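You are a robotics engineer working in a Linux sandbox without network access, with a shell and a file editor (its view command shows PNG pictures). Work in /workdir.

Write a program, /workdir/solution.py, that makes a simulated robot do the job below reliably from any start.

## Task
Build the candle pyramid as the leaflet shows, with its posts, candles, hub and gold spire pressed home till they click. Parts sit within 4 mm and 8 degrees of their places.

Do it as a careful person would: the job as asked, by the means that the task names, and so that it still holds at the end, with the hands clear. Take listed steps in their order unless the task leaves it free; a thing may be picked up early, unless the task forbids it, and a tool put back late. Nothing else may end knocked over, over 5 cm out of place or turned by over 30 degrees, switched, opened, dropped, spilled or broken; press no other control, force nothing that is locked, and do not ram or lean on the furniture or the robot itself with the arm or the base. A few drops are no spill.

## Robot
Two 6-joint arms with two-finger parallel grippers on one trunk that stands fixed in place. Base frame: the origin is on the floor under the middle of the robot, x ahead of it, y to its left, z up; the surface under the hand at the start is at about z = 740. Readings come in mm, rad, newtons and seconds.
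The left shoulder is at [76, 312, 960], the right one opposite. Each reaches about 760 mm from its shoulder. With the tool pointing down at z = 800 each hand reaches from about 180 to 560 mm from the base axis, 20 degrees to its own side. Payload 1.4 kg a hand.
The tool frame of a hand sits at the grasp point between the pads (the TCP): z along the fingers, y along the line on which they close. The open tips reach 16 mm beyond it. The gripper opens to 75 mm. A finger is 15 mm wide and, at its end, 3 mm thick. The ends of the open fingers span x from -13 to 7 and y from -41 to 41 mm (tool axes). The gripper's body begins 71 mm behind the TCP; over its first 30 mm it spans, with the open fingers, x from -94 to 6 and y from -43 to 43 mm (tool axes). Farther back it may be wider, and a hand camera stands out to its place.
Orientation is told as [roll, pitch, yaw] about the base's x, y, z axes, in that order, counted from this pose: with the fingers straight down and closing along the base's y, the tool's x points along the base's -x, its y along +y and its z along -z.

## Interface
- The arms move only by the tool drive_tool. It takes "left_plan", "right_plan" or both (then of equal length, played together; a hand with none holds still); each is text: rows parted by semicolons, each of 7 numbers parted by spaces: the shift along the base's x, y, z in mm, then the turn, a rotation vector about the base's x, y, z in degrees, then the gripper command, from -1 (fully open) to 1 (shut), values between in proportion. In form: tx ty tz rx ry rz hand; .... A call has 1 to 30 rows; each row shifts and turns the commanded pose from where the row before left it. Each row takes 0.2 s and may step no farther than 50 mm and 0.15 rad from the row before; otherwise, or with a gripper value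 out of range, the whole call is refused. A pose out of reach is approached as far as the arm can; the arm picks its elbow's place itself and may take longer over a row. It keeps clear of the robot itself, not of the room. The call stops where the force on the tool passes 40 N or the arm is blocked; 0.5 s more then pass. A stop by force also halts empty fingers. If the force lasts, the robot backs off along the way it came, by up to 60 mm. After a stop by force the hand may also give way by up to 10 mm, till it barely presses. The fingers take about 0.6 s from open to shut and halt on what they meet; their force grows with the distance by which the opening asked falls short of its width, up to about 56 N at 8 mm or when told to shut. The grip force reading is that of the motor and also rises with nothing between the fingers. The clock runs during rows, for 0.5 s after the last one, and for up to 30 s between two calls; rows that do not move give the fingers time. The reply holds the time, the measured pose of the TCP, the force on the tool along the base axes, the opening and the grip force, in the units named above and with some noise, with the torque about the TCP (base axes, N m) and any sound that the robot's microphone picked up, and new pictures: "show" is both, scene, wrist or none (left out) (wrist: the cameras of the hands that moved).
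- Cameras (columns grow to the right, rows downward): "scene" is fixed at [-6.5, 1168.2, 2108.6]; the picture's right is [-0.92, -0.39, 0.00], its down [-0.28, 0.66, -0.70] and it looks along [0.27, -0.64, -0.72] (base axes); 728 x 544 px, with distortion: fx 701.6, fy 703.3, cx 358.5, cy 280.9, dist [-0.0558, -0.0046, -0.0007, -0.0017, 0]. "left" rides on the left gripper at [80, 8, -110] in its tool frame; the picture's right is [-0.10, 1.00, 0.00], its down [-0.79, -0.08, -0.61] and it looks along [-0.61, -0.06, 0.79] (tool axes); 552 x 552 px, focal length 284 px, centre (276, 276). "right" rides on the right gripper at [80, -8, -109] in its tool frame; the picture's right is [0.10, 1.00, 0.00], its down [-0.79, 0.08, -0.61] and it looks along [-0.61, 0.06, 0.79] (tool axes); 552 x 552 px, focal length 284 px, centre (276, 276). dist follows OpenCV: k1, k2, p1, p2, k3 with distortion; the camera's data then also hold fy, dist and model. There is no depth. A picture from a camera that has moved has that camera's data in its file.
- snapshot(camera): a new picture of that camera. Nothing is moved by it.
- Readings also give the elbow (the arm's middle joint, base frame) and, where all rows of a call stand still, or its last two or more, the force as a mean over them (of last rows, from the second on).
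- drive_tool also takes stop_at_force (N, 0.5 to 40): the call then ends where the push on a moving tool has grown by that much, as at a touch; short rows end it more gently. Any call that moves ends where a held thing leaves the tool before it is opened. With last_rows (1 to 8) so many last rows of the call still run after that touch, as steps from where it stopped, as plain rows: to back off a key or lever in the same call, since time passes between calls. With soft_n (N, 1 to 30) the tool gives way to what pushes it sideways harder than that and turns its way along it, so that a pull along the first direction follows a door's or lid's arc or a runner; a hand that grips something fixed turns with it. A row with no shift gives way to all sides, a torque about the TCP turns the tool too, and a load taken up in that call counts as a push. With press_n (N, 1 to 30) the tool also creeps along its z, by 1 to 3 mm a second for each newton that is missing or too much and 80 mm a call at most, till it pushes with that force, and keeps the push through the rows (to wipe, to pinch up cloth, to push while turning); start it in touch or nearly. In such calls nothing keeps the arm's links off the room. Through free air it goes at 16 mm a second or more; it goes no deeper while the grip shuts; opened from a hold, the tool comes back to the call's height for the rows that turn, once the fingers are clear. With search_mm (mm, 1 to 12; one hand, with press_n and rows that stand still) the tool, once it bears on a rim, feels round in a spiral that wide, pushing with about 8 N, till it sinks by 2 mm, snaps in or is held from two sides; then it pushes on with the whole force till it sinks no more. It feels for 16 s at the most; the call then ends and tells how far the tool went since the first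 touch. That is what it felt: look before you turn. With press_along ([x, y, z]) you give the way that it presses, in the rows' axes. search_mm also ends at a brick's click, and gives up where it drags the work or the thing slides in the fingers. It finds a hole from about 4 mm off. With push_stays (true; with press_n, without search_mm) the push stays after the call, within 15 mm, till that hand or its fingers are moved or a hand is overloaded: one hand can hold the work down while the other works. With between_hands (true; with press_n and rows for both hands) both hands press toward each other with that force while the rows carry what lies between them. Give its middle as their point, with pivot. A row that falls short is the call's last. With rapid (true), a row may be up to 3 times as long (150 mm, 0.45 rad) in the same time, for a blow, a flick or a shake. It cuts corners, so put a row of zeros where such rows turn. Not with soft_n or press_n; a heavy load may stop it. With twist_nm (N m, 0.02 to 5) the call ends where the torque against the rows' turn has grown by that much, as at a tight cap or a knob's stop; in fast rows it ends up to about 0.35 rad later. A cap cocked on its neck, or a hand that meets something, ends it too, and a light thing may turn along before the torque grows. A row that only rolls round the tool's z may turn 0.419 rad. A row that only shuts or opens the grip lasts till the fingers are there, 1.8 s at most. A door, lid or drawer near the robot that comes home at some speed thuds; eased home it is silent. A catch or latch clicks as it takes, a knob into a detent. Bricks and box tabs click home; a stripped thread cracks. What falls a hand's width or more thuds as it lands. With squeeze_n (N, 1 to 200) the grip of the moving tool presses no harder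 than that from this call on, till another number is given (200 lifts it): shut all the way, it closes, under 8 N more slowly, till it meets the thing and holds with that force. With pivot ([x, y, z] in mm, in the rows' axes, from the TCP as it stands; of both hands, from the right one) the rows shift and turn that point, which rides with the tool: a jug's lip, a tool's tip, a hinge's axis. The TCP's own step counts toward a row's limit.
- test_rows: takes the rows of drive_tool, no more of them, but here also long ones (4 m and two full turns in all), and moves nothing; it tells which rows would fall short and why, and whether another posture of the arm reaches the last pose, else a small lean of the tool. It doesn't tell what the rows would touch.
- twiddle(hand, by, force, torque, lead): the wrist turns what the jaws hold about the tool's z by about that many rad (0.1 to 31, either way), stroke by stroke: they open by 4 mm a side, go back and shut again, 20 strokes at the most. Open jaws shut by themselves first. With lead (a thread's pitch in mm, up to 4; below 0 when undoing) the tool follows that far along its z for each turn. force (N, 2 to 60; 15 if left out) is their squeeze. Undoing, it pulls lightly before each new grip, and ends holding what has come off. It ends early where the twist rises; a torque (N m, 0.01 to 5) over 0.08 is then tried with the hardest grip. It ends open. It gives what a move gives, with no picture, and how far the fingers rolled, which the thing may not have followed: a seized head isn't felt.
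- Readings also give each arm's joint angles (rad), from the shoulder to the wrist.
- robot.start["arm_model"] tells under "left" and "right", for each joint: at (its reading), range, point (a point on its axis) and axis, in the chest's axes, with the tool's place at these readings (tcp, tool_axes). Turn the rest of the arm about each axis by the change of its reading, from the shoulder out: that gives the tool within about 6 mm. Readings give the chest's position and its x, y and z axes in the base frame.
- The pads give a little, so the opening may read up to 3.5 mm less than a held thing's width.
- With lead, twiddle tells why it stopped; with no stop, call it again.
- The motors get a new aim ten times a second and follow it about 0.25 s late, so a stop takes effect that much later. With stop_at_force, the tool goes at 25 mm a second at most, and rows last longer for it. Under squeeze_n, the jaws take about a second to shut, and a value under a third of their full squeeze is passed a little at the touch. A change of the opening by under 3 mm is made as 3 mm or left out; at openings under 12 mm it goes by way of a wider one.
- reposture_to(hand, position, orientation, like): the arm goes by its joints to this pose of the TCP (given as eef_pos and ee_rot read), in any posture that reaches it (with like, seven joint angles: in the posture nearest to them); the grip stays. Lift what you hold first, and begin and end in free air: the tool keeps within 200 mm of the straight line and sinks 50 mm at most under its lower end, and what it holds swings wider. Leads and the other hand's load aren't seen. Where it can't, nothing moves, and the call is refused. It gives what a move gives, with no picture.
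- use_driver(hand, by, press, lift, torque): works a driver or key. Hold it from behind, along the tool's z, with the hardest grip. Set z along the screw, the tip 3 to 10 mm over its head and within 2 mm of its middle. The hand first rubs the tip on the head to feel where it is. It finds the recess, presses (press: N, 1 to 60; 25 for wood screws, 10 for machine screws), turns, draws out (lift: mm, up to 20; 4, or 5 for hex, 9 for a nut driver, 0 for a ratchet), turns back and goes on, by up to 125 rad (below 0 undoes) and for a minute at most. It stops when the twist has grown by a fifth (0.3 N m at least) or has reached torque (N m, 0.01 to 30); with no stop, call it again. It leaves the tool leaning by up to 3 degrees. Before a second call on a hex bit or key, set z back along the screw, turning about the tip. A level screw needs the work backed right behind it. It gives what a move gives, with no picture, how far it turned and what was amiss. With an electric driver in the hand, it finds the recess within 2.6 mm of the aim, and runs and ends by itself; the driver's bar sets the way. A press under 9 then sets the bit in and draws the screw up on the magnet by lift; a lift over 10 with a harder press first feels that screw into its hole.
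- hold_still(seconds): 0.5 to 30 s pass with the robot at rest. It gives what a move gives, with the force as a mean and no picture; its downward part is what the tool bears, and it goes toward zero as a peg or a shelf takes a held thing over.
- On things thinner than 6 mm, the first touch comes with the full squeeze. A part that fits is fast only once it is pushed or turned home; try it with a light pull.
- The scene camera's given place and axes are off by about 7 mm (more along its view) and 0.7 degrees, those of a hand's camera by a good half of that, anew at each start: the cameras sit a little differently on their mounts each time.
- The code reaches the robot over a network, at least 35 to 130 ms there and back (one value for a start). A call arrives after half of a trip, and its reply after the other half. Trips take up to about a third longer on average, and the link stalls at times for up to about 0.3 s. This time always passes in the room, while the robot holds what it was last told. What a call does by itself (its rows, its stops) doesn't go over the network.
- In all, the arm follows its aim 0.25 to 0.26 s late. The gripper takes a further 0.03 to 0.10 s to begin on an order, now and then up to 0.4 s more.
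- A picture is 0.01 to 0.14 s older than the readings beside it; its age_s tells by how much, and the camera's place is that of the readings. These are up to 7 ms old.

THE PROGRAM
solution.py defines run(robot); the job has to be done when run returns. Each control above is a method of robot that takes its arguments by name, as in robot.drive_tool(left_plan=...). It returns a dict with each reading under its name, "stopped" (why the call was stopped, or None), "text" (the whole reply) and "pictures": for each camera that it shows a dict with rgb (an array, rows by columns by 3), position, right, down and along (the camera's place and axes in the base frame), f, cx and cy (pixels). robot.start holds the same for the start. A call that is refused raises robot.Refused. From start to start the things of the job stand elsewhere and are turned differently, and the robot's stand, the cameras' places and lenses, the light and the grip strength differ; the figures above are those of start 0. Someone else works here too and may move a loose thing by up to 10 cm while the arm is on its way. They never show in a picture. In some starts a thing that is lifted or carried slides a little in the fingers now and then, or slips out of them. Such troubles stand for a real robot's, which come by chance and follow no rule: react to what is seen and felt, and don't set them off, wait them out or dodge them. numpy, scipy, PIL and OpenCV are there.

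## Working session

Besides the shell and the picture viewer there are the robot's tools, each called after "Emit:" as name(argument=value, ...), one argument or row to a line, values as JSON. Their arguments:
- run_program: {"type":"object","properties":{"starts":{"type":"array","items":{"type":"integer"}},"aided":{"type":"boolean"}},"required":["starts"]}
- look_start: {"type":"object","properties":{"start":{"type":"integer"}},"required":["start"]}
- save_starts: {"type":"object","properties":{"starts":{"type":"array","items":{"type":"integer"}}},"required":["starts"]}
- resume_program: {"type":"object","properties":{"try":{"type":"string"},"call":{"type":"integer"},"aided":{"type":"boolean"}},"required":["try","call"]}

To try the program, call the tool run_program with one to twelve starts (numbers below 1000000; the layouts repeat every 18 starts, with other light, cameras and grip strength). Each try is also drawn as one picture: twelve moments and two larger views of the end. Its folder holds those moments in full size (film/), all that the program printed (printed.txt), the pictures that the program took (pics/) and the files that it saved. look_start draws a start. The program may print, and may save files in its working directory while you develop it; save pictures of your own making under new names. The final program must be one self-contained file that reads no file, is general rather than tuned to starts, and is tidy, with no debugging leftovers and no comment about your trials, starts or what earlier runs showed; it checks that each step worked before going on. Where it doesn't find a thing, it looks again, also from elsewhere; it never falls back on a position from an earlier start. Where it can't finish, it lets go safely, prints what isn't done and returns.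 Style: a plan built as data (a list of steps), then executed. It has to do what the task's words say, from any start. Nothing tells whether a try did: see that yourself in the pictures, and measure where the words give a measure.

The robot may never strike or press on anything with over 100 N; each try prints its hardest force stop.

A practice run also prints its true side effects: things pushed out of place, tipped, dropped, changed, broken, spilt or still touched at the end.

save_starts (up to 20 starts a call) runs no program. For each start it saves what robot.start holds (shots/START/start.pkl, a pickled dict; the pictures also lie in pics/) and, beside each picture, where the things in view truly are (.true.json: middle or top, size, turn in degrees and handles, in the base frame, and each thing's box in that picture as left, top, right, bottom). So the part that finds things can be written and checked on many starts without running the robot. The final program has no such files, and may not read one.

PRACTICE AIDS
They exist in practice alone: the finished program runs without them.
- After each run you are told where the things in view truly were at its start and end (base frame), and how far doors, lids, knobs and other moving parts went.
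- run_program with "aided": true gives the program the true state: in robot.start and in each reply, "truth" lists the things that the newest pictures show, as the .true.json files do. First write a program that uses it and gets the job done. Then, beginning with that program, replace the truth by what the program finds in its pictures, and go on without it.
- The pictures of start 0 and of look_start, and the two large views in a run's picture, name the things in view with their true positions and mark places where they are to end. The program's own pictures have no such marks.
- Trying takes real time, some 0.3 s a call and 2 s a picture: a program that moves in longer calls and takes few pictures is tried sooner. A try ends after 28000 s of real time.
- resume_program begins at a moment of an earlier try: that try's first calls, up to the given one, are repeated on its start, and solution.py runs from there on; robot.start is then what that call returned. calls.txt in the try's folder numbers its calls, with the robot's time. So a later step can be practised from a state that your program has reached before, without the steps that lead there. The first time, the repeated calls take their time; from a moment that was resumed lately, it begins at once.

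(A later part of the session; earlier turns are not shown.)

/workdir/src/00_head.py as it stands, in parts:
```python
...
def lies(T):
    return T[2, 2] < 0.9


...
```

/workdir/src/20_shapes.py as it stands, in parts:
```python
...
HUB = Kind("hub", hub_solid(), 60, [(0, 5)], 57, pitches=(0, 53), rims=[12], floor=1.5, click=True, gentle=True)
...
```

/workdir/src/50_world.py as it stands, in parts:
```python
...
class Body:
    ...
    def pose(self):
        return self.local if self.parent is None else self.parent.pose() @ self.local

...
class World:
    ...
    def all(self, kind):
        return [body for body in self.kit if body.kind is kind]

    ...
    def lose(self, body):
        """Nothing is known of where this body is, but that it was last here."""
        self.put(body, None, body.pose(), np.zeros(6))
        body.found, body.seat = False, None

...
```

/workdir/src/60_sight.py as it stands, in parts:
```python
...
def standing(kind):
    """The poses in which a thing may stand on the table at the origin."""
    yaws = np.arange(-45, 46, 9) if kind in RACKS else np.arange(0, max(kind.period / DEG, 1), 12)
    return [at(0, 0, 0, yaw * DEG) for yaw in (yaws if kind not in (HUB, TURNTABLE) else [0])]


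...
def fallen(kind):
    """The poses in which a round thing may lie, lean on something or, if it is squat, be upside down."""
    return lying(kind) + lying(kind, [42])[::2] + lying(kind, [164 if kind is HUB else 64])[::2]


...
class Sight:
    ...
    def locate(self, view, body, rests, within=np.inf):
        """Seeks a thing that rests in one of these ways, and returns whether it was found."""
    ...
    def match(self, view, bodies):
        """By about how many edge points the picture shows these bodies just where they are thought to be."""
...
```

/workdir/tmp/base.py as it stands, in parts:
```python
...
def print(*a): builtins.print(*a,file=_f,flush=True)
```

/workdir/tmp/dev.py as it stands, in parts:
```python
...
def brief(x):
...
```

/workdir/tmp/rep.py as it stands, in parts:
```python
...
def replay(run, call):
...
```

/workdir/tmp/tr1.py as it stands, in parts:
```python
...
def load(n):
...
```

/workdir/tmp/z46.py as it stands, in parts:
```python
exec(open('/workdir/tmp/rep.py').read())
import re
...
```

View /workdir/runs/040_start508/film.png

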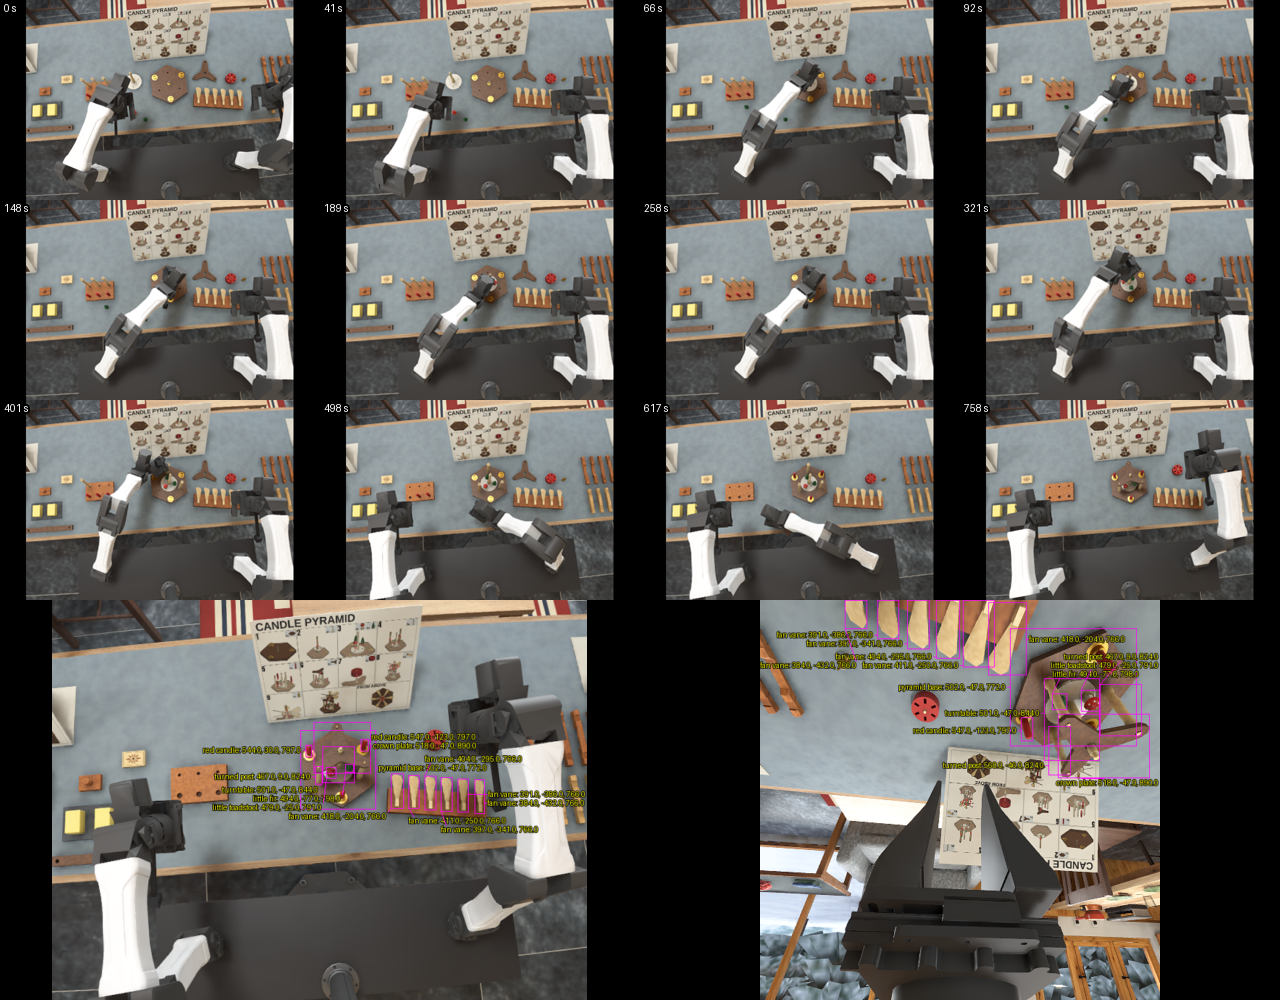

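```bash
cd /workdir && cat src/20_shapes.py src/55_find.py; ls runs/040_start508 | tail -30; ls runs/040_start508/film
```

```text
# ---------------------------------------------------------------- the kit

BASE_TOP, WASHER_TOP, DISC_TOP, POST_TOP, SHAFT_TOP, HUB_TOP = 19.6, 22.8, 7.6, 125.8, 149.7, 23.6
HOLES, CUPS, PEGS = ring(66.2, 3), ring(88.0, 3, 60 * DEG), ring(31.0, 3, 60 * DEG)
SLOT, RACK_TOP, RACK_SIDES, RACK_SLOTS = 20.0, 23.6, (-18.1, 49.7), 46 * (np.arange(6) - 2.5)


def base_solid():
    solid = Solid().prism(WALNUT, ring(115, 6), 0, BASE_TOP)
    for hole, cup in zip(HOLES, CUPS):
        solid.hole(4.1, BASE_TOP, hole)
        solid.lathe(BRASS, [(BASE_TOP, 16.3), (21.2, 16.3), (21.2, 10.3), (32.5, 10.3)], cup)
    return solid.lathe(BRASS, [(BASE_TOP, 8), (WASHER_TOP, 8)]).lathe(STEEL, [(WASHER_TOP, 2.5), (62, 2.5), (64, 1)])


def turntable_solid():
    solid = Solid().lathe(WHITE, [(0, 46), (DISC_TOP, 46)])
    for peg in PEGS:
        solid.lathe(MAPLE, [(DISC_TOP, 2.3), (13.7, 2.3), (14.7, 1.3)], peg)
    return solid.lathe(MAPLE, [(DISC_TOP, 8.9), (51.5, 8.9), (57.8, 6.1), (SHAFT_TOP, 6.1), (SHAFT_TOP, 3.9),
                               (161, 3.9), (162, 2.9)])


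def crown_solid():
    solid = Solid()
    outline = [(0, 0), (11.7, -20.2), (69.7, -11.7), (78.2, -5.4), (78.2, 5.4), (69.7, 11.7), (11.7, 20.2)]
    for k, hole in enumerate(HOLES):
        solid.prism(WALNUT, outline, 0, 10, at(0, 0, 0, k * 120 * DEG)).hole(3.8, 10, hole)
    return solid.hole(7.4, 10)


def hub_solid():
    solid = Solid().lathe(RED, [(0, 28.6), (HUB_TOP, 28.6)]).lathe(MAPLE, [(HUB_TOP, 2.9), (31, 2.9), (32, 1.9)])
    for k in range(6):
        solid.slot(at(0, 0, HUB_TOP, k * 60 * DEG) @ at(SLOT, 0, 0))
    return solid.hole(4.0, 0.05)


def vane_solid():
    blade = [(16, -6.1), (74.5, -21), (85.7, -12), (85.7, 12), (74.5, 21), (16, 6.1)]
    solid = Solid(angular=True).block(MAPLE, (-5, 16.4), (-4.9, 4.9), (0, 15.3)).block(MAPLE, (-5, 5), (-2.2, 2.2), (-16.5, 0))
    return solid.prism(MAPLE, blade, -1, 1, pose((0, 0, 9.8), turn((34 * DEG, 0, 0))))


def vane_rack_solid():
    solid = Solid(angular=True).block(CHERRY, RACK_SIDES, (-137.7, 137.7), (0, RACK_TOP))
    for y in RACK_SLOTS:
        solid.slot(at(0, y, RACK_TOP))
    return solid


def finger_solid(side):
    """A finger, by its cross sections: place along the tool, far and near edge, inner and outer face."""
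    sections = [(16, -3.7, 6.5, 0, 2.8), (4, -14.8, 6.5, 0, 4.9), (-12, -29.2, 7, 0.8, 7.5), (-32, -46.7, 7, 1.9, 16),
                (-48, -52, 6.5, 1.5, 20), (-60, -94, 7, 2, 24), (-68, -94, 7, 2, 24)]
    rims = [np.array([(far, inner, z), (near, inner, z), (near, outer, z),
                      (far, inner + max(2, (outer - inner) * (0.6 if z > -50 else 1)), z)]) * (1, side, 1)
            for z, far, near, inner, outer in sections]
    solid = Solid()
    for k, pair in enumerate(zip(rims, rims[1:])):
        solid.slab(GRIPPER, *pair) if k < 3 else solid.piece(GRIPPER, np.vstack(pair))
    return solid


FINGERS = [finger_solid(side).done(4) for side in (1, -1)]
PALM = Solid().block(GRIPPER, (-80, 7), (-43, 43), (-88, -62)).lathe(GRIPPER, [(-260, 36), (-88, 30)], (-44, 0)).done(9)
CAMERA = Solid().block(GRIPPER, (66, 108), (-24, 24), (-142, -98)).block(GRIPPER, (0, 70), (-14, 14), (-142, -112)).done(8)


WOOD = 6e-6     # newtons per cubic mm


class Kind:
    """A kind of thing.

    period: the turn about its axis after which it looks the same (0: any turn)
    holds: where the fingertips may lie on it, as (forward, height); each one costs a step more than the last
    width: across the fingers; headings: from how many sides it can be gripped
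    pitches: between which forward leans of the fingers a push on its seat does not tip it in the grip
    rims: at which heights over its seat it may catch on its way down; play: how far aside it still goes in
    stroke: from how far over the first rim it has to come straight down
    floor: how far over its seat the fingers aim to bring it, before it is let go or pressed
    lean: by how much it is tipped forward, so that one edge of its foot goes in first
    click: whether it is pressed home; gentle: whether a drag on its seat would lever the posts out
    slant: by how much a push on it has to be aimed toward the arm's foot, to go straight down
    """

    def __init__(self, name, solid, period=0.0, holds=(), width=0.0, headings=36, step=0.2, pitches=(0, 180), rims=(0.0,),
                 play=0.9, stroke=11.0, floor=-1.0, lean=0.0, click=False, gentle=False, slant=0.0):
        self.name, self.solid, self.period = name, solid.done(), period * DEG
        self.holds, self.step, self.width, self.headings, self.pitches = holds, step, width, headings, np.radians(pitches)
        self.rims, self.play, self.stroke, self.floor, self.lean = rims, play, stroke, floor, lean * DEG
        self.click, self.gentle, self.slant = click, gentle, slant
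        self.foot, self.weight = UP * solid.skin[:, 2].min(), WOOD * solid.volume
        self.stands, self.rolls = self.foot[2] > -1, headings > 3 and width > 0


BASE = Kind("base", base_solid(), 120)
POST_RACK = Kind("post rack", Solid().block(CHERRY, (-51.9, 51.9), (-80, 80), (0, 17.9)), 360)
VANE_RACK = Kind("vane rack", vane_rack_solid(), 360)
TURNTABLE = Kind("turntable", turntable_solid(), 120, [(0, 85), (0, 100), (0, 120)], 12, rims=[42])
FIR = Kind("fir", Solid().lathe(MAPLE, [(0, 10.1), (9.8, 10.1)]).lathe(
    GREEN, [(9.8, 11.9), (22.8, 7.1), (22.8, 10.1), (35.8, 5), (35.8, 7.7), (54, 0.6)]),
    0, [(1, 4), (2, 16.5)], 23, step=1.6, rims=[7])
TOADSTOOL = Kind("toadstool", Solid().lathe(MAPLE, [(0, 10.1), (9.6, 10.1)]).lathe(WHITE, [(9.6, 7), (27.6, 5.6)]).lathe(
    RED, [(27.6, 12.5), (32.6, 11.3), (37.7, 7.8), (41, 1)]), 0, [(0, 17)], 25, rims=[7])
POST = Kind("post", Solid().lathe(MAPLE, [
    (-9, 2.9), (-8, 3.9), (0, 3.9), (0, 9), (16.7, 9), (23.3, 6.2), (49, 7.6), (99, 6.1), (108.7, 7.4), (POST_TOP, 7.4),
    (POST_TOP, 3), (136, 3), (137, 2)]), 0, [(0, 55), (0, 72), (0, 102)], 15, rims=[9], click=True)
CANDLE = Kind("candle", Solid().lathe(RED, [(0, 6.8), (63.7, 6.8), (70, 3)]).lathe(STEEL, [(70, 0.7), (78, 0.7)]),
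              0, [(0, 32), (0, 44)], 13.6, rims=[11], click=True)
CROWN = Kind("crown plate", crown_solid(), 120, [(24, 1.5), (42, 1.5)], 34.5, 3, pitches=(33, 180), rims=[26.9, 11.2],
             stroke=21, floor=3, gentle=True)
HUB = Kind("hub", hub_solid(), 60, [(0, 5)], 57, pitches=(0, 53), rims=[12], floor=1.5, click=True, gentle=True)
VANE = Kind("vane", vane_solid(), 360, [(8.5, 3.5)], 10, 1, rims=[15.5], play=0.55, lean=5, gentle=True)
SPIRE = Kind("spire", Solid().lathe(BRASS, [
    (0, 7.6), (10.4, 7.6), (15, 4.4), (22, 7.6), (27.7, 7.9), (32.2, 5.2), (34.6, 2.9), (48.7, 1)]), 0, [(0, 19)], 15.6,
    rims=[9.5], floor=1.5, click=True, gentle=True, slant=0.09)

# Where the open fingers can straddle a seated vane to turn the rotor; the degrees till they touch it, and till it follows.
STRADDLES = {Kind("vane", vane_solid(), 360, [(6, 6)], 10, 1): (7, 15),
             Kind("vane", vane_solid(), 360, [(-68, -5)], 35, 1): (2.5, 6.5)}

# A spot that the shut fingers press on, and where such spots lie on the crown plate: next to the posts.
SPOT = Kind("spot", Solid().lathe(WALNUT, [(-1, 1), (0, 1)]), 0, [(0, 0)], slant=0.17)
OVER_POSTS = [at(*spot, 10) for spot in ring(56, 3, 120 * DEG)]

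IN_SLOT = pose((0, 0, 1), turn((0, 2 * DEG, 0)))      # a vane stands a little proud of its slot, and droops
RACKS = {POST_RACK: [(POST, at(30, y, 17.9)) for y in (-55, 0, 55)] + [(CANDLE, at(-30, y, 6)) for y in (-55, 0, 55)],
         VANE_RACK: [(VANE, at(0, y, RACK_TOP) @ IN_SLOT) for y in RACK_SLOTS]}
LOOSE = [BASE, VANE_RACK, POST_RACK, CROWN, TURNTABLE, HUB, FIR, FIR, TOADSTOOL, SPIRE]


def unexplained(view):
    """At every second pixel, how much likelier its colour is on each material than on what the model shows."""
    rgb = cv2.GaussianBlur(view.rgb, (0, 0), 0.6)[::2, ::2]
    colours = colour_space(rgb, view.cloth)
    pixels = np.mgrid[0:view.size[0]:2, 0:view.size[1]:2].T.astype(float)
    shown = np.hstack([view.cast(row.reshape(-1, 2))[1] for row in np.array_split(pixels, 8)]).reshape(rgb.shape[:2])
    shown[shown == ROOM] = CLOTH
    like = {material: likeness(colours, material) + 0.03 for material in range(CLOTH, GRIPPER + 1)}
    near = {material: cv2.dilate(np.uint8(shown == material), np.ones((5, 5))) for material in np.unique(shown)}
    known = np.max([like[material] * near[material] for material in near], 0)
    hidden = near.get(GRIPPER, 0)
    return {material: np.float32(np.clip(np.log(like[material] / known), -2, 2) * (1 - hidden)) for material in like}


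def candidates(view, gains, solids, rests):
    """Poses on the table at which these (solid, pose) pairs would explain the picture, the best first."""
    eye, layout = view.pose[:3, 3], view.layout
    materials = np.concatenate([solid.materials for solid, _ in solids])
    skin = np.vstack([carry(T, solid.skin[::7]) for solid, T in solids])
    promise = np.max([gains[material] for material in set(materials) - {HOLE, STEEL}], 0)

    def on_table(pixels, height):
        rays = view.rays(pixels)
        return eye + rays * ((TABLE + height - eye[2]) / np.minimum(rays[:, 2:], -0.15))

    height = np.mean([carry(rest, skin)[:, 2].mean() for rest in rests])
    spots = on_table(2.0 * np.argwhere(cv2.erode(promise, np.ones((2, 2))) > 1)[:, ::-1], height)
    near = np.linalg.norm(spots - eye, axis=1) < 3 * (eye[2] - TABLE)
    spots = spots[near & (abs(spots[:, 0] - 480) < 290) & (abs(spots[:, 1]) < 620)]
    cell = max(40, np.ptp(skin, axis=0).max() / 2.5)
    _, members, counts = np.unique(spots[:, :2] // cell, axis=0, return_inverse=True, return_counts=True)
    found = []
    for index in np.flatnonzero(counts >= 5):
        spot = spots[members == index].mean(0)
        for rest in rests:
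            T = shifted(rest, np.r_[spot[:2] - carry(rest, skin)[:, :2].mean(0), TABLE])
            pixels, depth = view.project(carry(T, skin))
            if depth.min() < 60:
                continue
            low, high = np.int32(pixels.min(0) // 2 - 5), np.int32(pixels.max(0) // 2 + 6)
            view.arrange([(solid, T @ local) for solid, local in solids])
            grid = np.mgrid[low[0]:high[0], low[1]:high[1]].T
            shown = view.cast(2.0 * grid.reshape(-1, 2))[1].reshape(grid.shape[:2])
            body = np.uint8(shown > CLOTH)
            rim = cv2.dilate(body, np.ones((5, 5))) - cv2.dilate(body, np.ones((3, 3)))
            play = int(0.4 * cell * view.focal[0] / depth.mean()) + 2
            size, corner = tuple(high - low + 2 * play), np.float32([[1, 0, play - low[0]], [0, 1, play - low[1]]])
            layers = [(gains[material], shown == material) for material in np.unique(shown[body > 0])]
            layers.append((-promise.clip(0) * float(min(2, 0.7 * body.sum() / max(rim.sum(), 1))), rim))
            score = sum(cv2.matchTemplate(cv2.warpAffine(gain, corner, size), np.float32(mask), cv2.TM_CCORR)
                        for gain, mask in layers) / max(body.sum(), 12)
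            _, best, _, place = cv2.minMaxLoc(score)
            middle = pixels.mean(0, keepdims=True)
            shift = on_table(middle + 2 * (np.array(place) - play), height) - on_table(middle, height)
            found.append((best, shifted(T, shift[0] * (1, 1, 0))))
    view.layout = layout
    return sorted((pair for pair in found if pair[0] > 0.35), key=lambda pair: -pair[0])
v0320.jpg
v0323.jpg
v0325.jpg
v0330.jpg
v0332.jpg
v0334.jpg
v0336.jpg
v0344.jpg
v0348.jpg
v0350.jpg
v0354.jpg
v0356.jpg
v0362.jpg
v0364.jpg
v0366.jpg
v0370.jpg
v0373.jpg
v0374.jpg
v0377.jpg
v0378.jpg
v0380.jpg
v0381.jpg
v0386.jpg
v0387.jpg
v0393.jpg
v0394.jpg
v0398.jpg
v0400.jpg
v0404.jpg
v0410.jpg
00_0s.png
01_41s.png
02_66s.png
03_92s.png
04_148s.png
05_189s.png
06_258s.png
07_321s.png
08_401s.png
09_498s.png
10_617s.png
11_758s.png
```

```bash
cd /workdir && cat src/60_sight.py; cat tmp/rep.py
```

```text
# ---------------------------------------------------------------- seeing

class Trouble(Exception):
    """Something went wrong that a new look, above all at the suspect, and another try may mend."""

    def __init__(self, text, suspect=None):
        super().__init__(text)
        self.suspect = suspect


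SEEN, SURE, FOUND = 0.3, 0.45, 0.56     # shares of a model's edges that the picture bears out
CLEAR_LEAD = 4.5                        # edge points
PINCH = np.array([0.0, 0.0, 10.0])      # the point of the tool about which a held part may swing
SWINGS = [pose(PINCH, turn((0, angle * DEG, 0))) @ pose(-PINCH) for angle in (0, 12, -12, 24, -24, 36, -36, 48, -48)]
SLIDES = (8, 16, 24, 32, 40)            # by how much it may slide down
LEVELS = [(0, 100, np.inf), (BASE_TOP, 42, 112), (WASHER_TOP + DISC_TOP, 0, 52)]    # height, and from where to where off the axis


def standing(kind):
    """The poses in which a thing may stand on the table at the origin."""
    yaws = np.arange(-45, 46, 9) if kind in RACKS else np.arange(0, max(kind.period / DEG, 1), 12)
    return [at(0, 0, 0, yaw * DEG) for yaw in (yaws if kind not in (HUB, TURNTABLE) else [0])]


def lying(kind, tilts=range(80, 110)):
    """The poses in which a round thing may lie on its side, tilted by the steadiest of these degrees."""
    skin = kind.solid.skin
    R = min((turn((0, tilt * DEG, 0)) for tilt in tilts), key=lambda R: np.mean(skin @ R[2]) - np.min(skin @ R[2]))
    rest = pose((-np.mean(skin @ R[0]), 0, -np.min(skin @ R[2])), R)
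    return [at(0, 0, 0, yaw * DEG) @ rest for yaw in range(0, 360, 12)]


def fallen(kind):
    """The poses in which a round thing may lie, lean on something or, if it is squat, be upside down."""
    return lying(kind) + lying(kind, [42])[::2] + lying(kind, [164 if kind is HUB else 64])[::2]


def alike(kind, T, near):
    """The pose T, turned about its axis to the like one that is nearest to another pose."""
    R = T[:3, :3].T @ near[:3, :3]
    spin = np.arctan2(R[1, 0] - R[0, 1], R[0, 0] + R[1, 1])
    return T @ at(0, 0, 0, spin - (wrap(spin, kind.period) if kind.period else 0))


def merit(quality, bodies):
    """The share of these bodies' edges that matched, and how many edge points show."""
    pairs = np.array([quality[body] for body in bodies if body in quality]).reshape(-1, 2)
    return pairs[:, 0] @ pairs[:, 1] / max(pairs[:, 1].sum(), 1), pairs[:, 1].sum()


class Sight:
    """Keeps the world up to date with the hand cameras' pictures."""

    def __init__(self, robot, world):
        self.robot, self.world = robot, world
        self.quality = {}
        self.spun = None

    def picture(self, arm):
        reply = self.robot.snapshot(camera=arm.name)
        self.world.listen(reply)
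        view = View(reply["pictures"][arm.name])
        view.arm = arm
        return view

    def calibrate(self, arm):
        """Finds from the fingers' edges how the camera sits on its mount."""
        view = self.picture(arm)
        for _ in range(2):
            self.world.fit(view, arm.fingers)

    def refine(self, view):
        """Fits all parts to the picture, without heeding those that do not match it."""
        world = self.world
        saved = world.save()
        self.quality = world.fit(view, world.parts)
        good = [body for body, (share, _) in self.quality.items() if share > SEEN]
        if len(good) < len(self.quality):
            world.restore(saved)
            self.quality.update(world.fit(view, good))

    def observe(self, arm):
        """Takes a picture and fits all parts to it."""
        world, view = self.world, self.picture(arm)
        for body in world.parts:
            if body.parent is None:
                world.loosen(body, spread(0.1, 0, 0, 0.05))
        saved = world.save()
        self.refine(view)
        for body in world.parts:
            limit = self.spin_doubt(body)
            if limit and (local := self.best_turned(view, body, limit, CLEAR_LEAD)) is not body.local:
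                world.restore(saved)
                body.local = local
                world.loosen(body, spread(0, 0, 0, 3), local)
                saved = world.save()
                self.refine(view)
        return view

    def spin_doubt(self, body):
        """How far off its turn may be: of a rotor that was touched, or of a body that only pegs or slots tell it by."""
        bare = body.kind is TURNTABLE and len(self.world.family(body)) == 1 or body.kind is HUB and not body.seat
        if bare and merit(self.quality, [body])[1] >= 60:
            return body.kind.period / 2
        return 45 * DEG * (body is self.spun)

    def look(self, arm, *needed):
        """Takes a picture. What is not where it was is sought in it; the needed things have to show."""
        world, view, self.spun = self.world, self.observe(arm), None
        for body in [body for body in world.parts if not body.seat and (body.parent is None or body in needed)]:
            share, count = merit(self.quality, [body])
            if share < SURE and count >= (10 if body in needed else 40):
                self.mend(view, body)
        for body in needed:
            if merit(self.quality, world.family(body.chain()[-1]) if body.seat else [body])[0] < SEEN:
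                raise Trouble(f"the {body.kind.name} does not show where it should", body)
        return view

    def watch(self, arm, part):
        """Looks from the side at a part in the other hand, whose own camera cannot tell how it leans."""
        if isinstance(part.parent, Arm):
            self.world.loosen(part, np.array([0, 0, 0, 0, 4 * DEG, 0]), pose(PINCH))
        view = self.observe(arm)
        share, count = merit(self.quality, [part])
        if share < SURE and count >= 25:
            self.mend(view, part)

    def mend(self, view, body):
        """Tries whether a body that matches poorly has slipped a little, has swung or slid in the fingers, or has been moved."""
        family, old = self.world.family(body), body.pose()
        share, count = merit(self.quality, family)
        guesses = [old]
        if isinstance(body.parent, Arm):
            guesses = [body.parent.pose() @ swing @ body.local for swing in SWINGS] + [shifted(old, -UP * way) for way in SLIDES]
        if self.confirm(view, body, body.parent, guesses, max(FOUND, share + 0.1), 0.9 * share * count):
            return
        if body.parent is None and share < SEEN and not lies(old):
            rests = [at(0, 0, 0, heading(old) + k * 9 * DEG) for k in range(-5, 6)] if len(family) > 1 else standing(body.kind)
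            self.locate(view, body, rests, within=140)

    def locate(self, view, body, rests, within=np.inf):
        """Seeks a thing that rests in one of these ways, and returns whether it was found."""
        world, old, found = self.world, body.pose(), body.found
        solids = [(member.solid, inverse(old) @ member.pose()) for member in world.family(body)]
        body.found = False
        world.arrange(view)
        view.balance()
        guesses = []
        for _, guess in candidates(view, unexplained(view), solids, rests):
            for T in self.supported(view, body, guess):
                new = all(np.linalg.norm(gap_between(T, other) * (1, 1, 1, 40, 40, 40)) > 14 for other in guesses)
                if new and 220 < T[0, 3] < 740 and abs(T[1, 3]) < 600 and np.linalg.norm(gap_between(T, old)[:2]) < within:
                    guesses.append(T)
        body.found, count = found, 4 + len(rests) // 12
        guesses = guesses[:count] + [T for T in guesses[count:] if body.kind.rolls and not lies(T)][:1]
        return self.confirm(view, body, None, [alike(body.kind, T, old) for T in guesses])

    def supported(self, view, body, T):
        """The poses, on the line of sight to a pose on the table, at which the table, the base or the disc bears a body."""
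        base = self.world.all(BASE)[0]
        if not (base.found and body.kind.rolls):
            return [T]
        middle, poses = carry(T, body.solid.skin).mean(0), []
        sight = view.pose[:3, 3] - middle
        for height, inner, outer in LEVELS:
            shift = sight * height / sight[2]
            if inner <= np.linalg.norm((middle + shift - base.pose()[:3, 3])[:2]) < outer:
                poses.append(shifted(T, shift))
        return poses

    def confirm(self, view, body, host, guesses, least_share=FOUND, least_edges=8):
        """Puts a thing at that one of some rough poses, on a host or on the table, which the picture bears out."""
        world, family = self.world, self.world.family(body)
        saved, best = world.save(), (0, None)
        for rank, T in enumerate(guesses):
            world.put(body, host, T, spread(2.5, 4)) if host else world.put_as_seen(body, T, view)
            world.fit(view, family)
            if body.kind in (HUB, TURNTABLE) and len(family) == 1:
                body.local = self.best_turned(view, body, body.kind.period / 2)
                world.loosen(body, spread(0, 0, 0, 3), body.local)
            share, count = merit(world.fit(view, family), family)
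            proof = (share - SEEN - 0.003 * rank) * np.sqrt(count)
            afloat = host is None and lies(T) and not lies(body.pose())
            if share > least_share and share * count > least_edges and proof > best[0] and not afloat:
                best = proof, world.save()
            world.restore(saved)
        if best[1]:
            world.restore(best[1])
            self.refine(view)
        return bool(best[1])

    def match(self, view, bodies):
        """By about how many edge points the picture shows these bodies just where they are thought to be."""
        self.world.arrange(view)
        total = 0.0
        for body in bodies:
            _, pixels, normals, materials = view.outline(body.solid, body.pose())
            if len(pixels):
                offsets, scores = view.edge_scores(pixels, normals, materials, 4)
                total += np.sum(pick_edges(offsets, scores, np.zeros(len(pixels)), np.full(len(pixels), 1.5))[1] - SEEN)
        return total

    def best_turned(self, view, body, limit, lead=0.0):
        """A body's local pose, turned about its axis so that its pegs, slots and load match better by this lead.

        Of a hub that has fallen over, only the slots tell which face is the top.
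        """
        local, family, matches = body.local, self.world.family(body), []
        choices = [local @ at(0, 0, 0, spin) if abs(spin) > DEG else local for spin in np.arange(-limit, limit + 0.01, 5 * DEG)]
        if body.kind is HUB and lies(body.pose()):
            choices += [T @ pose(UP * HUB_TOP, turn((np.pi, 0, 0))) for T in choices]
        for body.local in choices:
            matches.append(self.match(view, family) - lead * (body.local is not local))
        body.local = local
        self.world.arrange(view)
        return choices[np.argmax(matches)]
# rebuilds a world and a view from a run's picture dump: replay(run, call)
exec(open('/workdir/tmp/ck.py').read())
_cache = {}
def replay(run, call):
    d = f'/workdir/runs/{run}'
    if run not in _cache: _cache[run] = sorted(glob.glob(d + '/ck_*.pkl'), key=os.path.getmtime)[0]
    b = load(_cache[run]); w = b.world
    rgb, name, cam, tool, gap, parts, _ = pickle.load(open(f'{d}/p{call:04d}.pkl', 'rb'))
    arm = w.arms[name]; arm.read = tool; arm.errors[:] = 0; arm.angles = arm.solve(tool); arm.effects = arm.error_effects(arm.angles)
    arm.camera.local = inverse(tool) @ cam; arm.gap = gap
    for s, f in zip((1, -1), arm.fingers): f.local = at(0, s * gap / 2, 0)
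    w.covariance[:] = 0; w.covariance[arm.states.start:arm.states.start + 6, arm.states.start:arm.states.start + 6] = np.diag(DRIFT ** 2)
    left = list(w.kit)
    for body in left: body.found = False; body.parent = None
    for n, T, q, held in parts:
        body = next(x for x in left if x.kind.name == n); left.remove(body)
        w.put(body, arm if held else None, T, spread(0.4, 1) if held else spread(0.3, 0.2))
        if held: arm.load = body
    v = View(dict(rgb=rgb, f=283.8, cx=276, cy=276, position=cam[:3, 3], right=cam[:3, 0], down=cam[:3, 1], along=cam[:3, 2])); v.arm = arm
    w.arrange(v); v.balance()
    return b, w, arm, v
def looks(run, pattern):
    return [int(l.split()[0]) for l in open(f'/workdir/runs/{run}/out.txt') if all(p in l for p in pattern.split(','))]
```

```bash
cd /workdir && cat > tmp/z.py <<'E'
import pickle, cv2, numpy as np
rgb=pickle.load(open('runs/040_start508/p0410.pkl','rb'))[0]
im=rgb[::-1,::-1,::-1]
r=(im[...,2].astype(int)-im[...,1]>70)&(im[...,2]>110)
n,lab,st,c=cv2.connectedComponentsWithStats(r.astype('u1'))
k=1+np.argmax(st[1:,4]); x,y=c[k].astype(int); print(x,y,st[k])
a=cv2.resize(im[y-45:y+45,x-45:x+45],None,fx=6,fy=6,interpolation=cv2.INTER_CUBIC)
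v=cv2.imread('runs/040_start508/v0410.jpg'); b=cv2.resize(v[2*y-330-90:2*y-330+90,2*x-90:2*x+90],None,fx=3,fy=3,interpolation=cv2.INTER_CUBIC)
cv2.imwrite('tmp/z.png',np.hstack([a,b]))
E
python3 tmp/z.py
```

```text
329 421 [ 309  400   44   44 1385]
```

View /workdir/tmp/z.png

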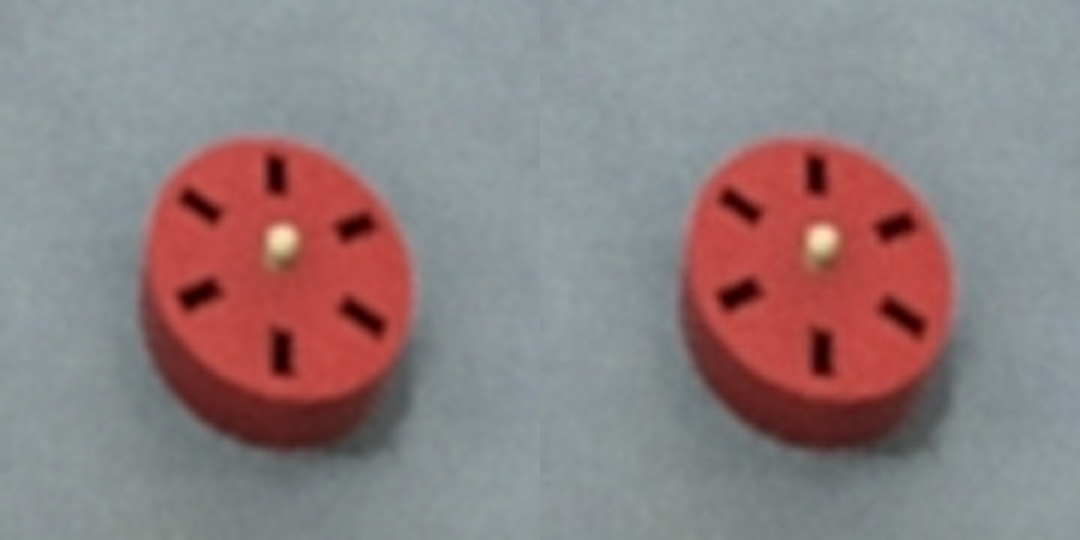

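```bash
cd /workdir && cat tmp/ck.py; cat > tmp/t1.py <<'E'
exec(open('/workdir/tmp/rep.py').read())
b, w, arm, v = replay('040_start508', 410)
hub = w.all(HUB)[0]; s = b.sight
print(hub.found, hub.pose()[:3,3])
w.lose(hub)
_fit = w.fit
def fit(view, fam):
    q = _fit(view, fam)
    if fam == [hub]: print('   fit', brief(hub.pose()), 'z %.2f' % hub.pose()[2,2], q.get(hub), 'match %.1f' % s.match(view, [hub]))
    return q
w.fit = fit
_c = s.confirm
def c(view, body, host, guesses, *a):
    for T in guesses: print('guess', brief(T), T[2,2])
    return _c(view, body, host, guesses, *a)
s.confirm = c
_cand = candidates
def cand(*a):
    r = _cand(*a)
    for sc, T in r[:100:4]: print('cand %.2f' % sc, brief(T), '%.2f' % T[2,2])
    print([ (round(sc,2), i) for i,(sc,T) in enumerate(r) if not lies(T)])
    return r
candidates = cand
print(s.locate(v, hub, standing(HUB) + fallen(HUB)), brief(hub.pose()), hub.pose()[2,2])
E
python3 tmp/t1.py
```

```text
exec(open('/workdir/tmp/lib.py').read()); exec(open('/workdir/src/90_plan.py').read())
_d = open('/workdir/tmp/dev.py').read(); exec(_d[_d.index('class Pack('):_d.index('def key(')])
def load(f):
    u = Unpack(open(f, 'rb')); u.robot = None; return u.load()[0]
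False [0. 0. 0.]Traceback (most recent call last):
  File "/workdir/tmp/t1.py", line 24, in <module>
    print(s.locate(v, hub, standing(HUB) + fallen(HUB)), brief(hub.pose()), hub.pose()[2,2])
          ~~~~~~~~^^^^^^^^^^^^^^^^^^^^^^^^^^^^^^^^^^^^^
  File "/workdir/src/60_sight.py", line 151, in locate
    for _, guess in candidates(view, unexplained(view), solids, rests):
                    ~~~~~~~~~~^^^^^^^^^^^^^^^^^^^^^^^^^^^^^^^^^^^^^^^^
  File "/workdir/tmp/t1.py", line 20, in cand
    for sc, T in r[:100:4]: print('cand %.2f' % sc, brief(T), '%.2f' % T[2,2])
                                                    ^^^^^
NameError: name 'brief' is not defined
```

```bash
cd /workdir && sed -i '1a def brief(x): return "<%.1f %.1f %.1f tilt %d>" % (*x[:3,3], np.degrees(np.arccos(np.clip(x[2,2],-1,1))))' tmp/t1.py && python3 tmp/t1.py; cat src/30_view.py
```

```text
False [0. 0. 0.]
cand 1.90 <557.3 -334.4 770.5 tilt 164> -0.96
cand 1.89 <553.2 -329.5 770.5 tilt 164> -0.96
cand 1.88 <556.1 -329.5 770.5 tilt 164> -0.96
cand 1.88 <552.1 -331.9 770.5 tilt 164> -0.96
cand 1.87 <554.1 -334.7 770.5 tilt 164> -0.96
cand 1.87 <552.7 -333.9 770.5 tilt 164> -0.96
cand 1.85 <557.3 -333.0 770.5 tilt 164> -0.96
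cand 1.85 <557.6 -330.9 770.5 tilt 163> -0.96
cand 1.80 <557.4 -331.7 770.5 tilt 164> -0.96
cand 1.75 <557.1 -332.3 770.5 tilt 164> -0.96
cand 1.73 <555.5 -336.0 770.5 tilt 164> -0.96
cand 1.72 <555.5 -329.1 770.5 tilt 164> -0.96
cand 1.70 <555.8 -326.6 759.0 tilt 42> 0.74
cand 1.69 <557.1 -330.6 770.5 tilt 164> -0.96
cand 1.68 <551.7 -323.1 759.0 tilt 42> 0.74
cand 1.67 <558.3 -329.0 759.0 tilt 42> 0.74
cand 1.66 <553.1 -333.0 770.5 tilt 164> -0.96
cand 1.66 <558.3 -332.1 759.0 tilt 42> 0.74
cand 1.65 <538.9 -330.6 768.4 tilt 90> 0.00
cand 1.63 <548.7 -337.7 759.0 tilt 42> 0.74
cand 1.62 <555.2 -328.0 770.5 tilt 164> -0.96
cand 1.61 <539.2 -333.1 768.4 tilt 90> 0.00
cand 1.60 <551.4 -322.7 759.0 tilt 42> 0.74
cand 1.60 <548.4 -337.4 759.0 tilt 42> 0.74
cand 1.59 <539.9 -324.1 768.4 tilt 90> 0.00
[(1.88, 9), (1.85, 26), (1.73, 43), (1.6, 91)]
guess <557.3 -334.4 770.5 tilt 164> -0.9612616959383189
guess <551.3 -331.0 770.5 tilt 164> -0.9612616959383189
guess <550.8 -331.7 770.5 tilt 164> -0.9612616959383189
guess <556.4 -329.8 770.5 tilt 164> -0.9612616959383189
guess <553.2 -329.5 770.5 tilt 164> -0.9612616959383189
guess <555.8 -334.9 770.5 tilt 164> -0.9612616959383189
guess <558.6 -333.3 770.5 tilt 164> -0.9612616959383189
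guess <556.1 -329.5 770.5 tilt 164> -0.9612616959383189
guess <558.0 -333.4 740.0 tilt 0> 1.0
   fit <555.8 -332.3 770.1 tilt 175> z -1.00 (np.float64(0.8563031888815412), 62) match 34.1
   fit <554.0 -331.0 746.4 tilt 3> z 1.00 (np.float64(0.7100119129402453), 97) match 42.6
   fit <554.1 -331.6 770.5 tilt 177> z -1.00 (np.float64(0.8509121626046052), 64) match 34.7
   fit <555.9 -331.9 746.7 tilt 1> z 1.00 (np.float64(0.7020551682359896), 109) match 44.7
   fit <550.9 -330.4 770.4 tilt 164> z -0.96 (np.float64(0.7864502793919341), 63) match 31.4
   fit <551.4 -330.6 770.2 tilt 165> z -0.97 (np.float64(0.8187133457200378), 61) match 32.8
   fit <555.5 -332.1 770.3 tilt 176> z -1.00 (np.float64(0.8640586825391932), 66) match 36.4
   fit <554.2 -331.6 746.5 tilt 2> z 1.00 (np.float64(0.6999321416453993), 106) match 42.6
   fit <554.1 -331.7 770.3 tilt 176> z -1.00 (np.float64(0.844496328267524), 62) match 36.4
   fit <555.9 -332.1 746.5 tilt 2> z 1.00 (np.float64(0.7041116647740144), 110) match 44.7
   fit <555.5 -332.3 770.2 tilt 175> z -1.00 (np.float64(0.8779993700080991), 63) match 34.5
   fit <554.3 -330.9 746.5 tilt 2> z 1.00 (np.float64(0.7006124005647327), 102) match 42.5
   fit <555.7 -332.3 770.0 tilt 175> z -1.00 (np.float64(0.8365229603060891), 65) match 35.1
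   fit <554.1 -331.0 746.3 tilt 3> z 1.00 (np.float64(0.7104022149971054), 98) match 41.0
   fit <555.4 -332.0 770.2 tilt 177> z -1.00 (np.float64(0.8407366189953576), 61) match 32.5
   fit <554.4 -331.7 746.5 tilt 1> z 1.00 (np.float64(0.7056760078386154), 106) match 43.8
   fit <558.7 -332.7 740.0 tilt 0> z 1.00 (np.float64(0.7179667357515321), 110) match 46.6
   fit <558.9 -332.8 740.0 tilt 0> z 1.00 (np.float64(0.7111085814174437), 111) match 47.7
True <558.6 -332.6 740.0 tilt 0> 0.999999990632291


# ---------------------------------------------------------------- pictures

def colour_space(rgb, cloth):
    """Redness, yellowness and brightness, each as a logarithm and relative to the table cloth."""
    r, g, b = np.moveaxis(np.log((rgb + 10.0) / (cloth + 10.0), dtype=np.float32), -1, 0)
    return np.stack([r - g, g - b, (r + 2 * g + b) / 4], -1)


def likeness(colours, material):
    """The density of these colours on things of that material."""
    total = 0.0
    for weight, mean, width in COLOURS[material]:
        z = (colours - np.float32(mean)) / np.float32(width)
        total = total + float(weight / np.prod(width) / 14) * (1 + np.einsum("...i,...i", z, z) / 6) ** -4.5
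    return total


class View:
    """A picture and the lens that took it. The camera's pose is passed in, as it is refined."""

    def __init__(self, picture):
        self.rgb = picture["rgb"].astype(np.float32)
        self.focal = np.array([picture["f"], picture.get("fy", picture["f"])])
        self.centre = np.array([picture["cx"], picture["cy"]]) - 0.5
        self.bend = picture.get("dist", (0.0, 0.0))[:2]
        self.size = np.array(self.rgb.shape[1::-1])
        u, _, vt = np.linalg.svd(np.c_[picture["right"], picture["down"], picture["along"]])
        self.pose = pose(picture["position"], u @ vt)
        self.cloth = np.array([135.0, 145.0, 150.0], np.float32)
        self.layout = []

    def project(self, points):
        local = (points - self.pose[:3, 3]) @ self.pose[:3, :3]
        flat = local[..., :2] / np.maximum(local[..., 2:], 1.0)
        if self.bend[0]:
            r2 = np.minimum((flat ** 2).sum(-1, keepdims=True), 1.5)
            flat = flat * (1 + self.bend[0] * r2 + self.bend[1] * r2 ** 2)
        return flat * self.focal + self.centre, local[..., 2]

    def inside(self, pixels, margin=2):
        return ((pixels > margin) & (pixels < self.size - 1 - margin)).all(-1)

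    def rays(self, pixels):
        flat = (pixels - self.centre) / self.focal
        return np.c_[flat, np.ones(len(flat))] @ self.pose[:3, :3].T

    def sample(self, pixels):
        pixels = pixels.astype(np.float32)
        return cv2.remap(self.rgb, pixels[..., 0], pixels[..., 1], cv2.INTER_CUBIC, borderMode=cv2.BORDER_REPLICATE).clip(0)

    def arrange(self, solids):
        """Notes where each piece of these (solid, pose) pairs falls in the picture."""
        self.layout = []
        for solid, T in solids:
            pixels, depth = self.project(carry(T, solid.corners))
            low, high = pixels.min(1), pixels.max(1)
            shows = (depth.max(1) > 5) & (high > 0).all(1) & (low < self.size).all(1)
            if shows.any():
                eye = carry(inverse(T), self.pose[:3, 3])
                planes = solid.planes[shows]
                heights = planes[..., :3] @ eye + planes[..., 3]
                normals = planes[..., :3] @ T[:3, :3].T
                self.layout.append((low[shows], high[shows], normals, heights, solid.materials[shows]))
        self.layout = [np.concatenate(column).astype(np.float32) for column in zip(*self.layout)]

    def cast(self, pixels):
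        """Depth, material and surface normal of what the model shows at these pixels."""
        rays, eye = self.rays(pixels), self.pose[:3, 3]
        depth = np.where(rays[:, 2] < -1e-3, (TABLE - eye[2]) / np.minimum(rays[:, 2], -1e-3), 1e5)
        spot = eye + rays * depth[:, None]
        on_cloth = (np.abs(spot[:, 0] - 480) < 190) & (np.abs(spot[:, 1]) < 560)
        material, facing = np.where(on_cloth, CLOTH, ROOM), np.tile(UP, (len(rays), 1))
        if self.layout:
            low, high, normals, heights, materials = self.layout
            u, v = pixels[:, :1], pixels[:, 1:]
            ray, piece = np.nonzero((u > low[:, 0]) & (u < high[:, 0]) & (v > low[:, 1]) & (v < high[:, 1]))
            slope = np.einsum("nkj,nj->nk", normals[piece], rays[ray].astype(np.float32))
            crossing = -heights[piece] / np.where(np.abs(slope) < 1e-7, 1e-7, slope)
            fronts = np.where(slope <= -1e-7, crossing, 0)
            enter, leave = fronts.max(1), np.where(slope > -1e-7, crossing, np.inf).min(1)
            hits = np.flatnonzero((enter < leave) & (enter < depth[ray]))
            hits = hits[np.argsort(-enter[hits])]
            depth[ray[hits]], material[ray[hits]] = enter[hits], materials[piece[hits]]
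            facing[ray[hits]] = normals[piece[hits], fronts[hits].argmax(1)]
        return depth, material, facing

    def balance(self):
        """Takes the cloth's colour from where the model shows bare table."""
        grid = np.mgrid[8:self.size[0] - 8:14, 8:self.size[1] - 8:14].reshape(2, -1).T
        colours = self.rgb[grid[:, 1], grid[:, 0]][self.cast(grid.astype(float))[1] == CLOTH]
        colours = colours[(colours[:, 2] > 0.92 * colours[:, 0]) & (colours[:, 1] > 70) & (colours[:, 2] < 235)]
        if len(colours) > 20:
            self.cloth = np.median(colours, 0)

    def outline(self, solid, T):
        """The solid's visible edge points, their pixels and normals, and the materials on both sides."""
        points, tangents = solid.edges(carry(inverse(T), self.pose[:3, 3]))
        points, tangents = carry(T, points), tangents @ T[:3, :3].T
        pixels, depth = self.project(points)
        along = self.project(points + tangents)[0] - pixels
        keep = self.inside(pixels, 4) & (depth > 20) & (np.linalg.norm(along, axis=1) * depth > 0.2 * self.focal[0])
        keep = np.flatnonzero(keep)
        keep = keep[np.unique((pixels[keep] // 2.5) @ (1, 1000), return_index=True)[1]]
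        points, pixels, depth, normals = points[keep], pixels[keep], depth[keep], unit(along[keep])[:, ::-1] * (1, -1)
        near, material, facing = self.cast(np.vstack([pixels + k * normals for k in (-0.6, 0.6, -2.2, 2.2)]))
        near, material, facing = near.reshape(4, -1), material.reshape(4, -1), facing.reshape(4, -1, 3)
        shows, plain = material[0] != material[1], material[:2] == material[2:]
        if solid.angular:
            shows |= (facing[0] * facing[1]).sum(1) < 0.5
            plain &= (facing[:2] * facing[2:]).sum(2) > 0.7
        keep = shows & plain.all(0) & (np.abs(near[:2].min(0) - depth) < 2.5 + 0.012 * depth)
        return points[keep], pixels[keep], normals[keep], material[:2, keep].T

    def edge_scores(self, pixels, normals, materials, reach):
        """How much each spot along each normal, in half pixels, looks like the expected edge."""
        offsets = np.arange(-reach - 3, reach + 3.1, 0.5)
        line = pixels[:, None] + offsets[:, None] * normals[:, None]
        aside = 0.7 * normals[:, None, ::-1] * (1, -1)
        rgb = (self.sample(line + aside) + self.sample(line - aside)) / 2
        colours = colour_space(rgb, self.cloth)
        like = np.empty((2,) + colours.shape[:2], np.float32)
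        for side in (0, 1):
            for material in np.unique(materials[:, side]):
                rows = materials[:, side] == material
                like[side, rows] = likeness(colours[rows], material)
        share = like / (like + like[::-1] * (materials[:, :1] != materials[:, 1:]) + 0.01)
        count = len(offsets) - 12
        before = sum(share[0, :, k:k + count] for k in (0, 1, 2, 3)) / 4
        after = sum(share[1, :, k:k + count] for k in (9, 10, 11, 12)) / 4
        step = np.linalg.norm(rgb[:, 2:] - rgb[:, :-2], axis=-1)
        left, middle, right = (step[:, k:k + count] for k in (4, 5, 6))
        crest = (middle >= left) & (middle > right)
        exact = offsets[6:-6] + 0.25 * (right - left) / np.maximum(2 * middle - left - right, 1e-3) * crest
        return exact, crest * before * after * middle / (middle + 10)

    def edge_jacobian(self, points, normals):
        """Pixels that each edge point goes along its normal for a mm along each base axis."""
        local = (points - self.pose[:3, 3]) @ self.pose[:3, :3]
        scaled = normals * self.focal / local[:, 2:]
        return np.c_[scaled, -(scaled * local[:, :2]).sum(1) / local[:, 2]] @ self.pose[:3, :3].T


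def pick_edges(offsets, scores, expected, spread):
    """For each line the likeliest edge near the expected offset, and how far to trust it."""
    odds = scores / (1 + ((offsets - expected[:, None]) / spread[:, None]) ** 2 / 3) ** 2
    best = odds.argmax(1)
    rows = np.arange(len(best))
    return offsets[rows, best], odds[rows, best] / (odds.sum(1) + 0.08)
```

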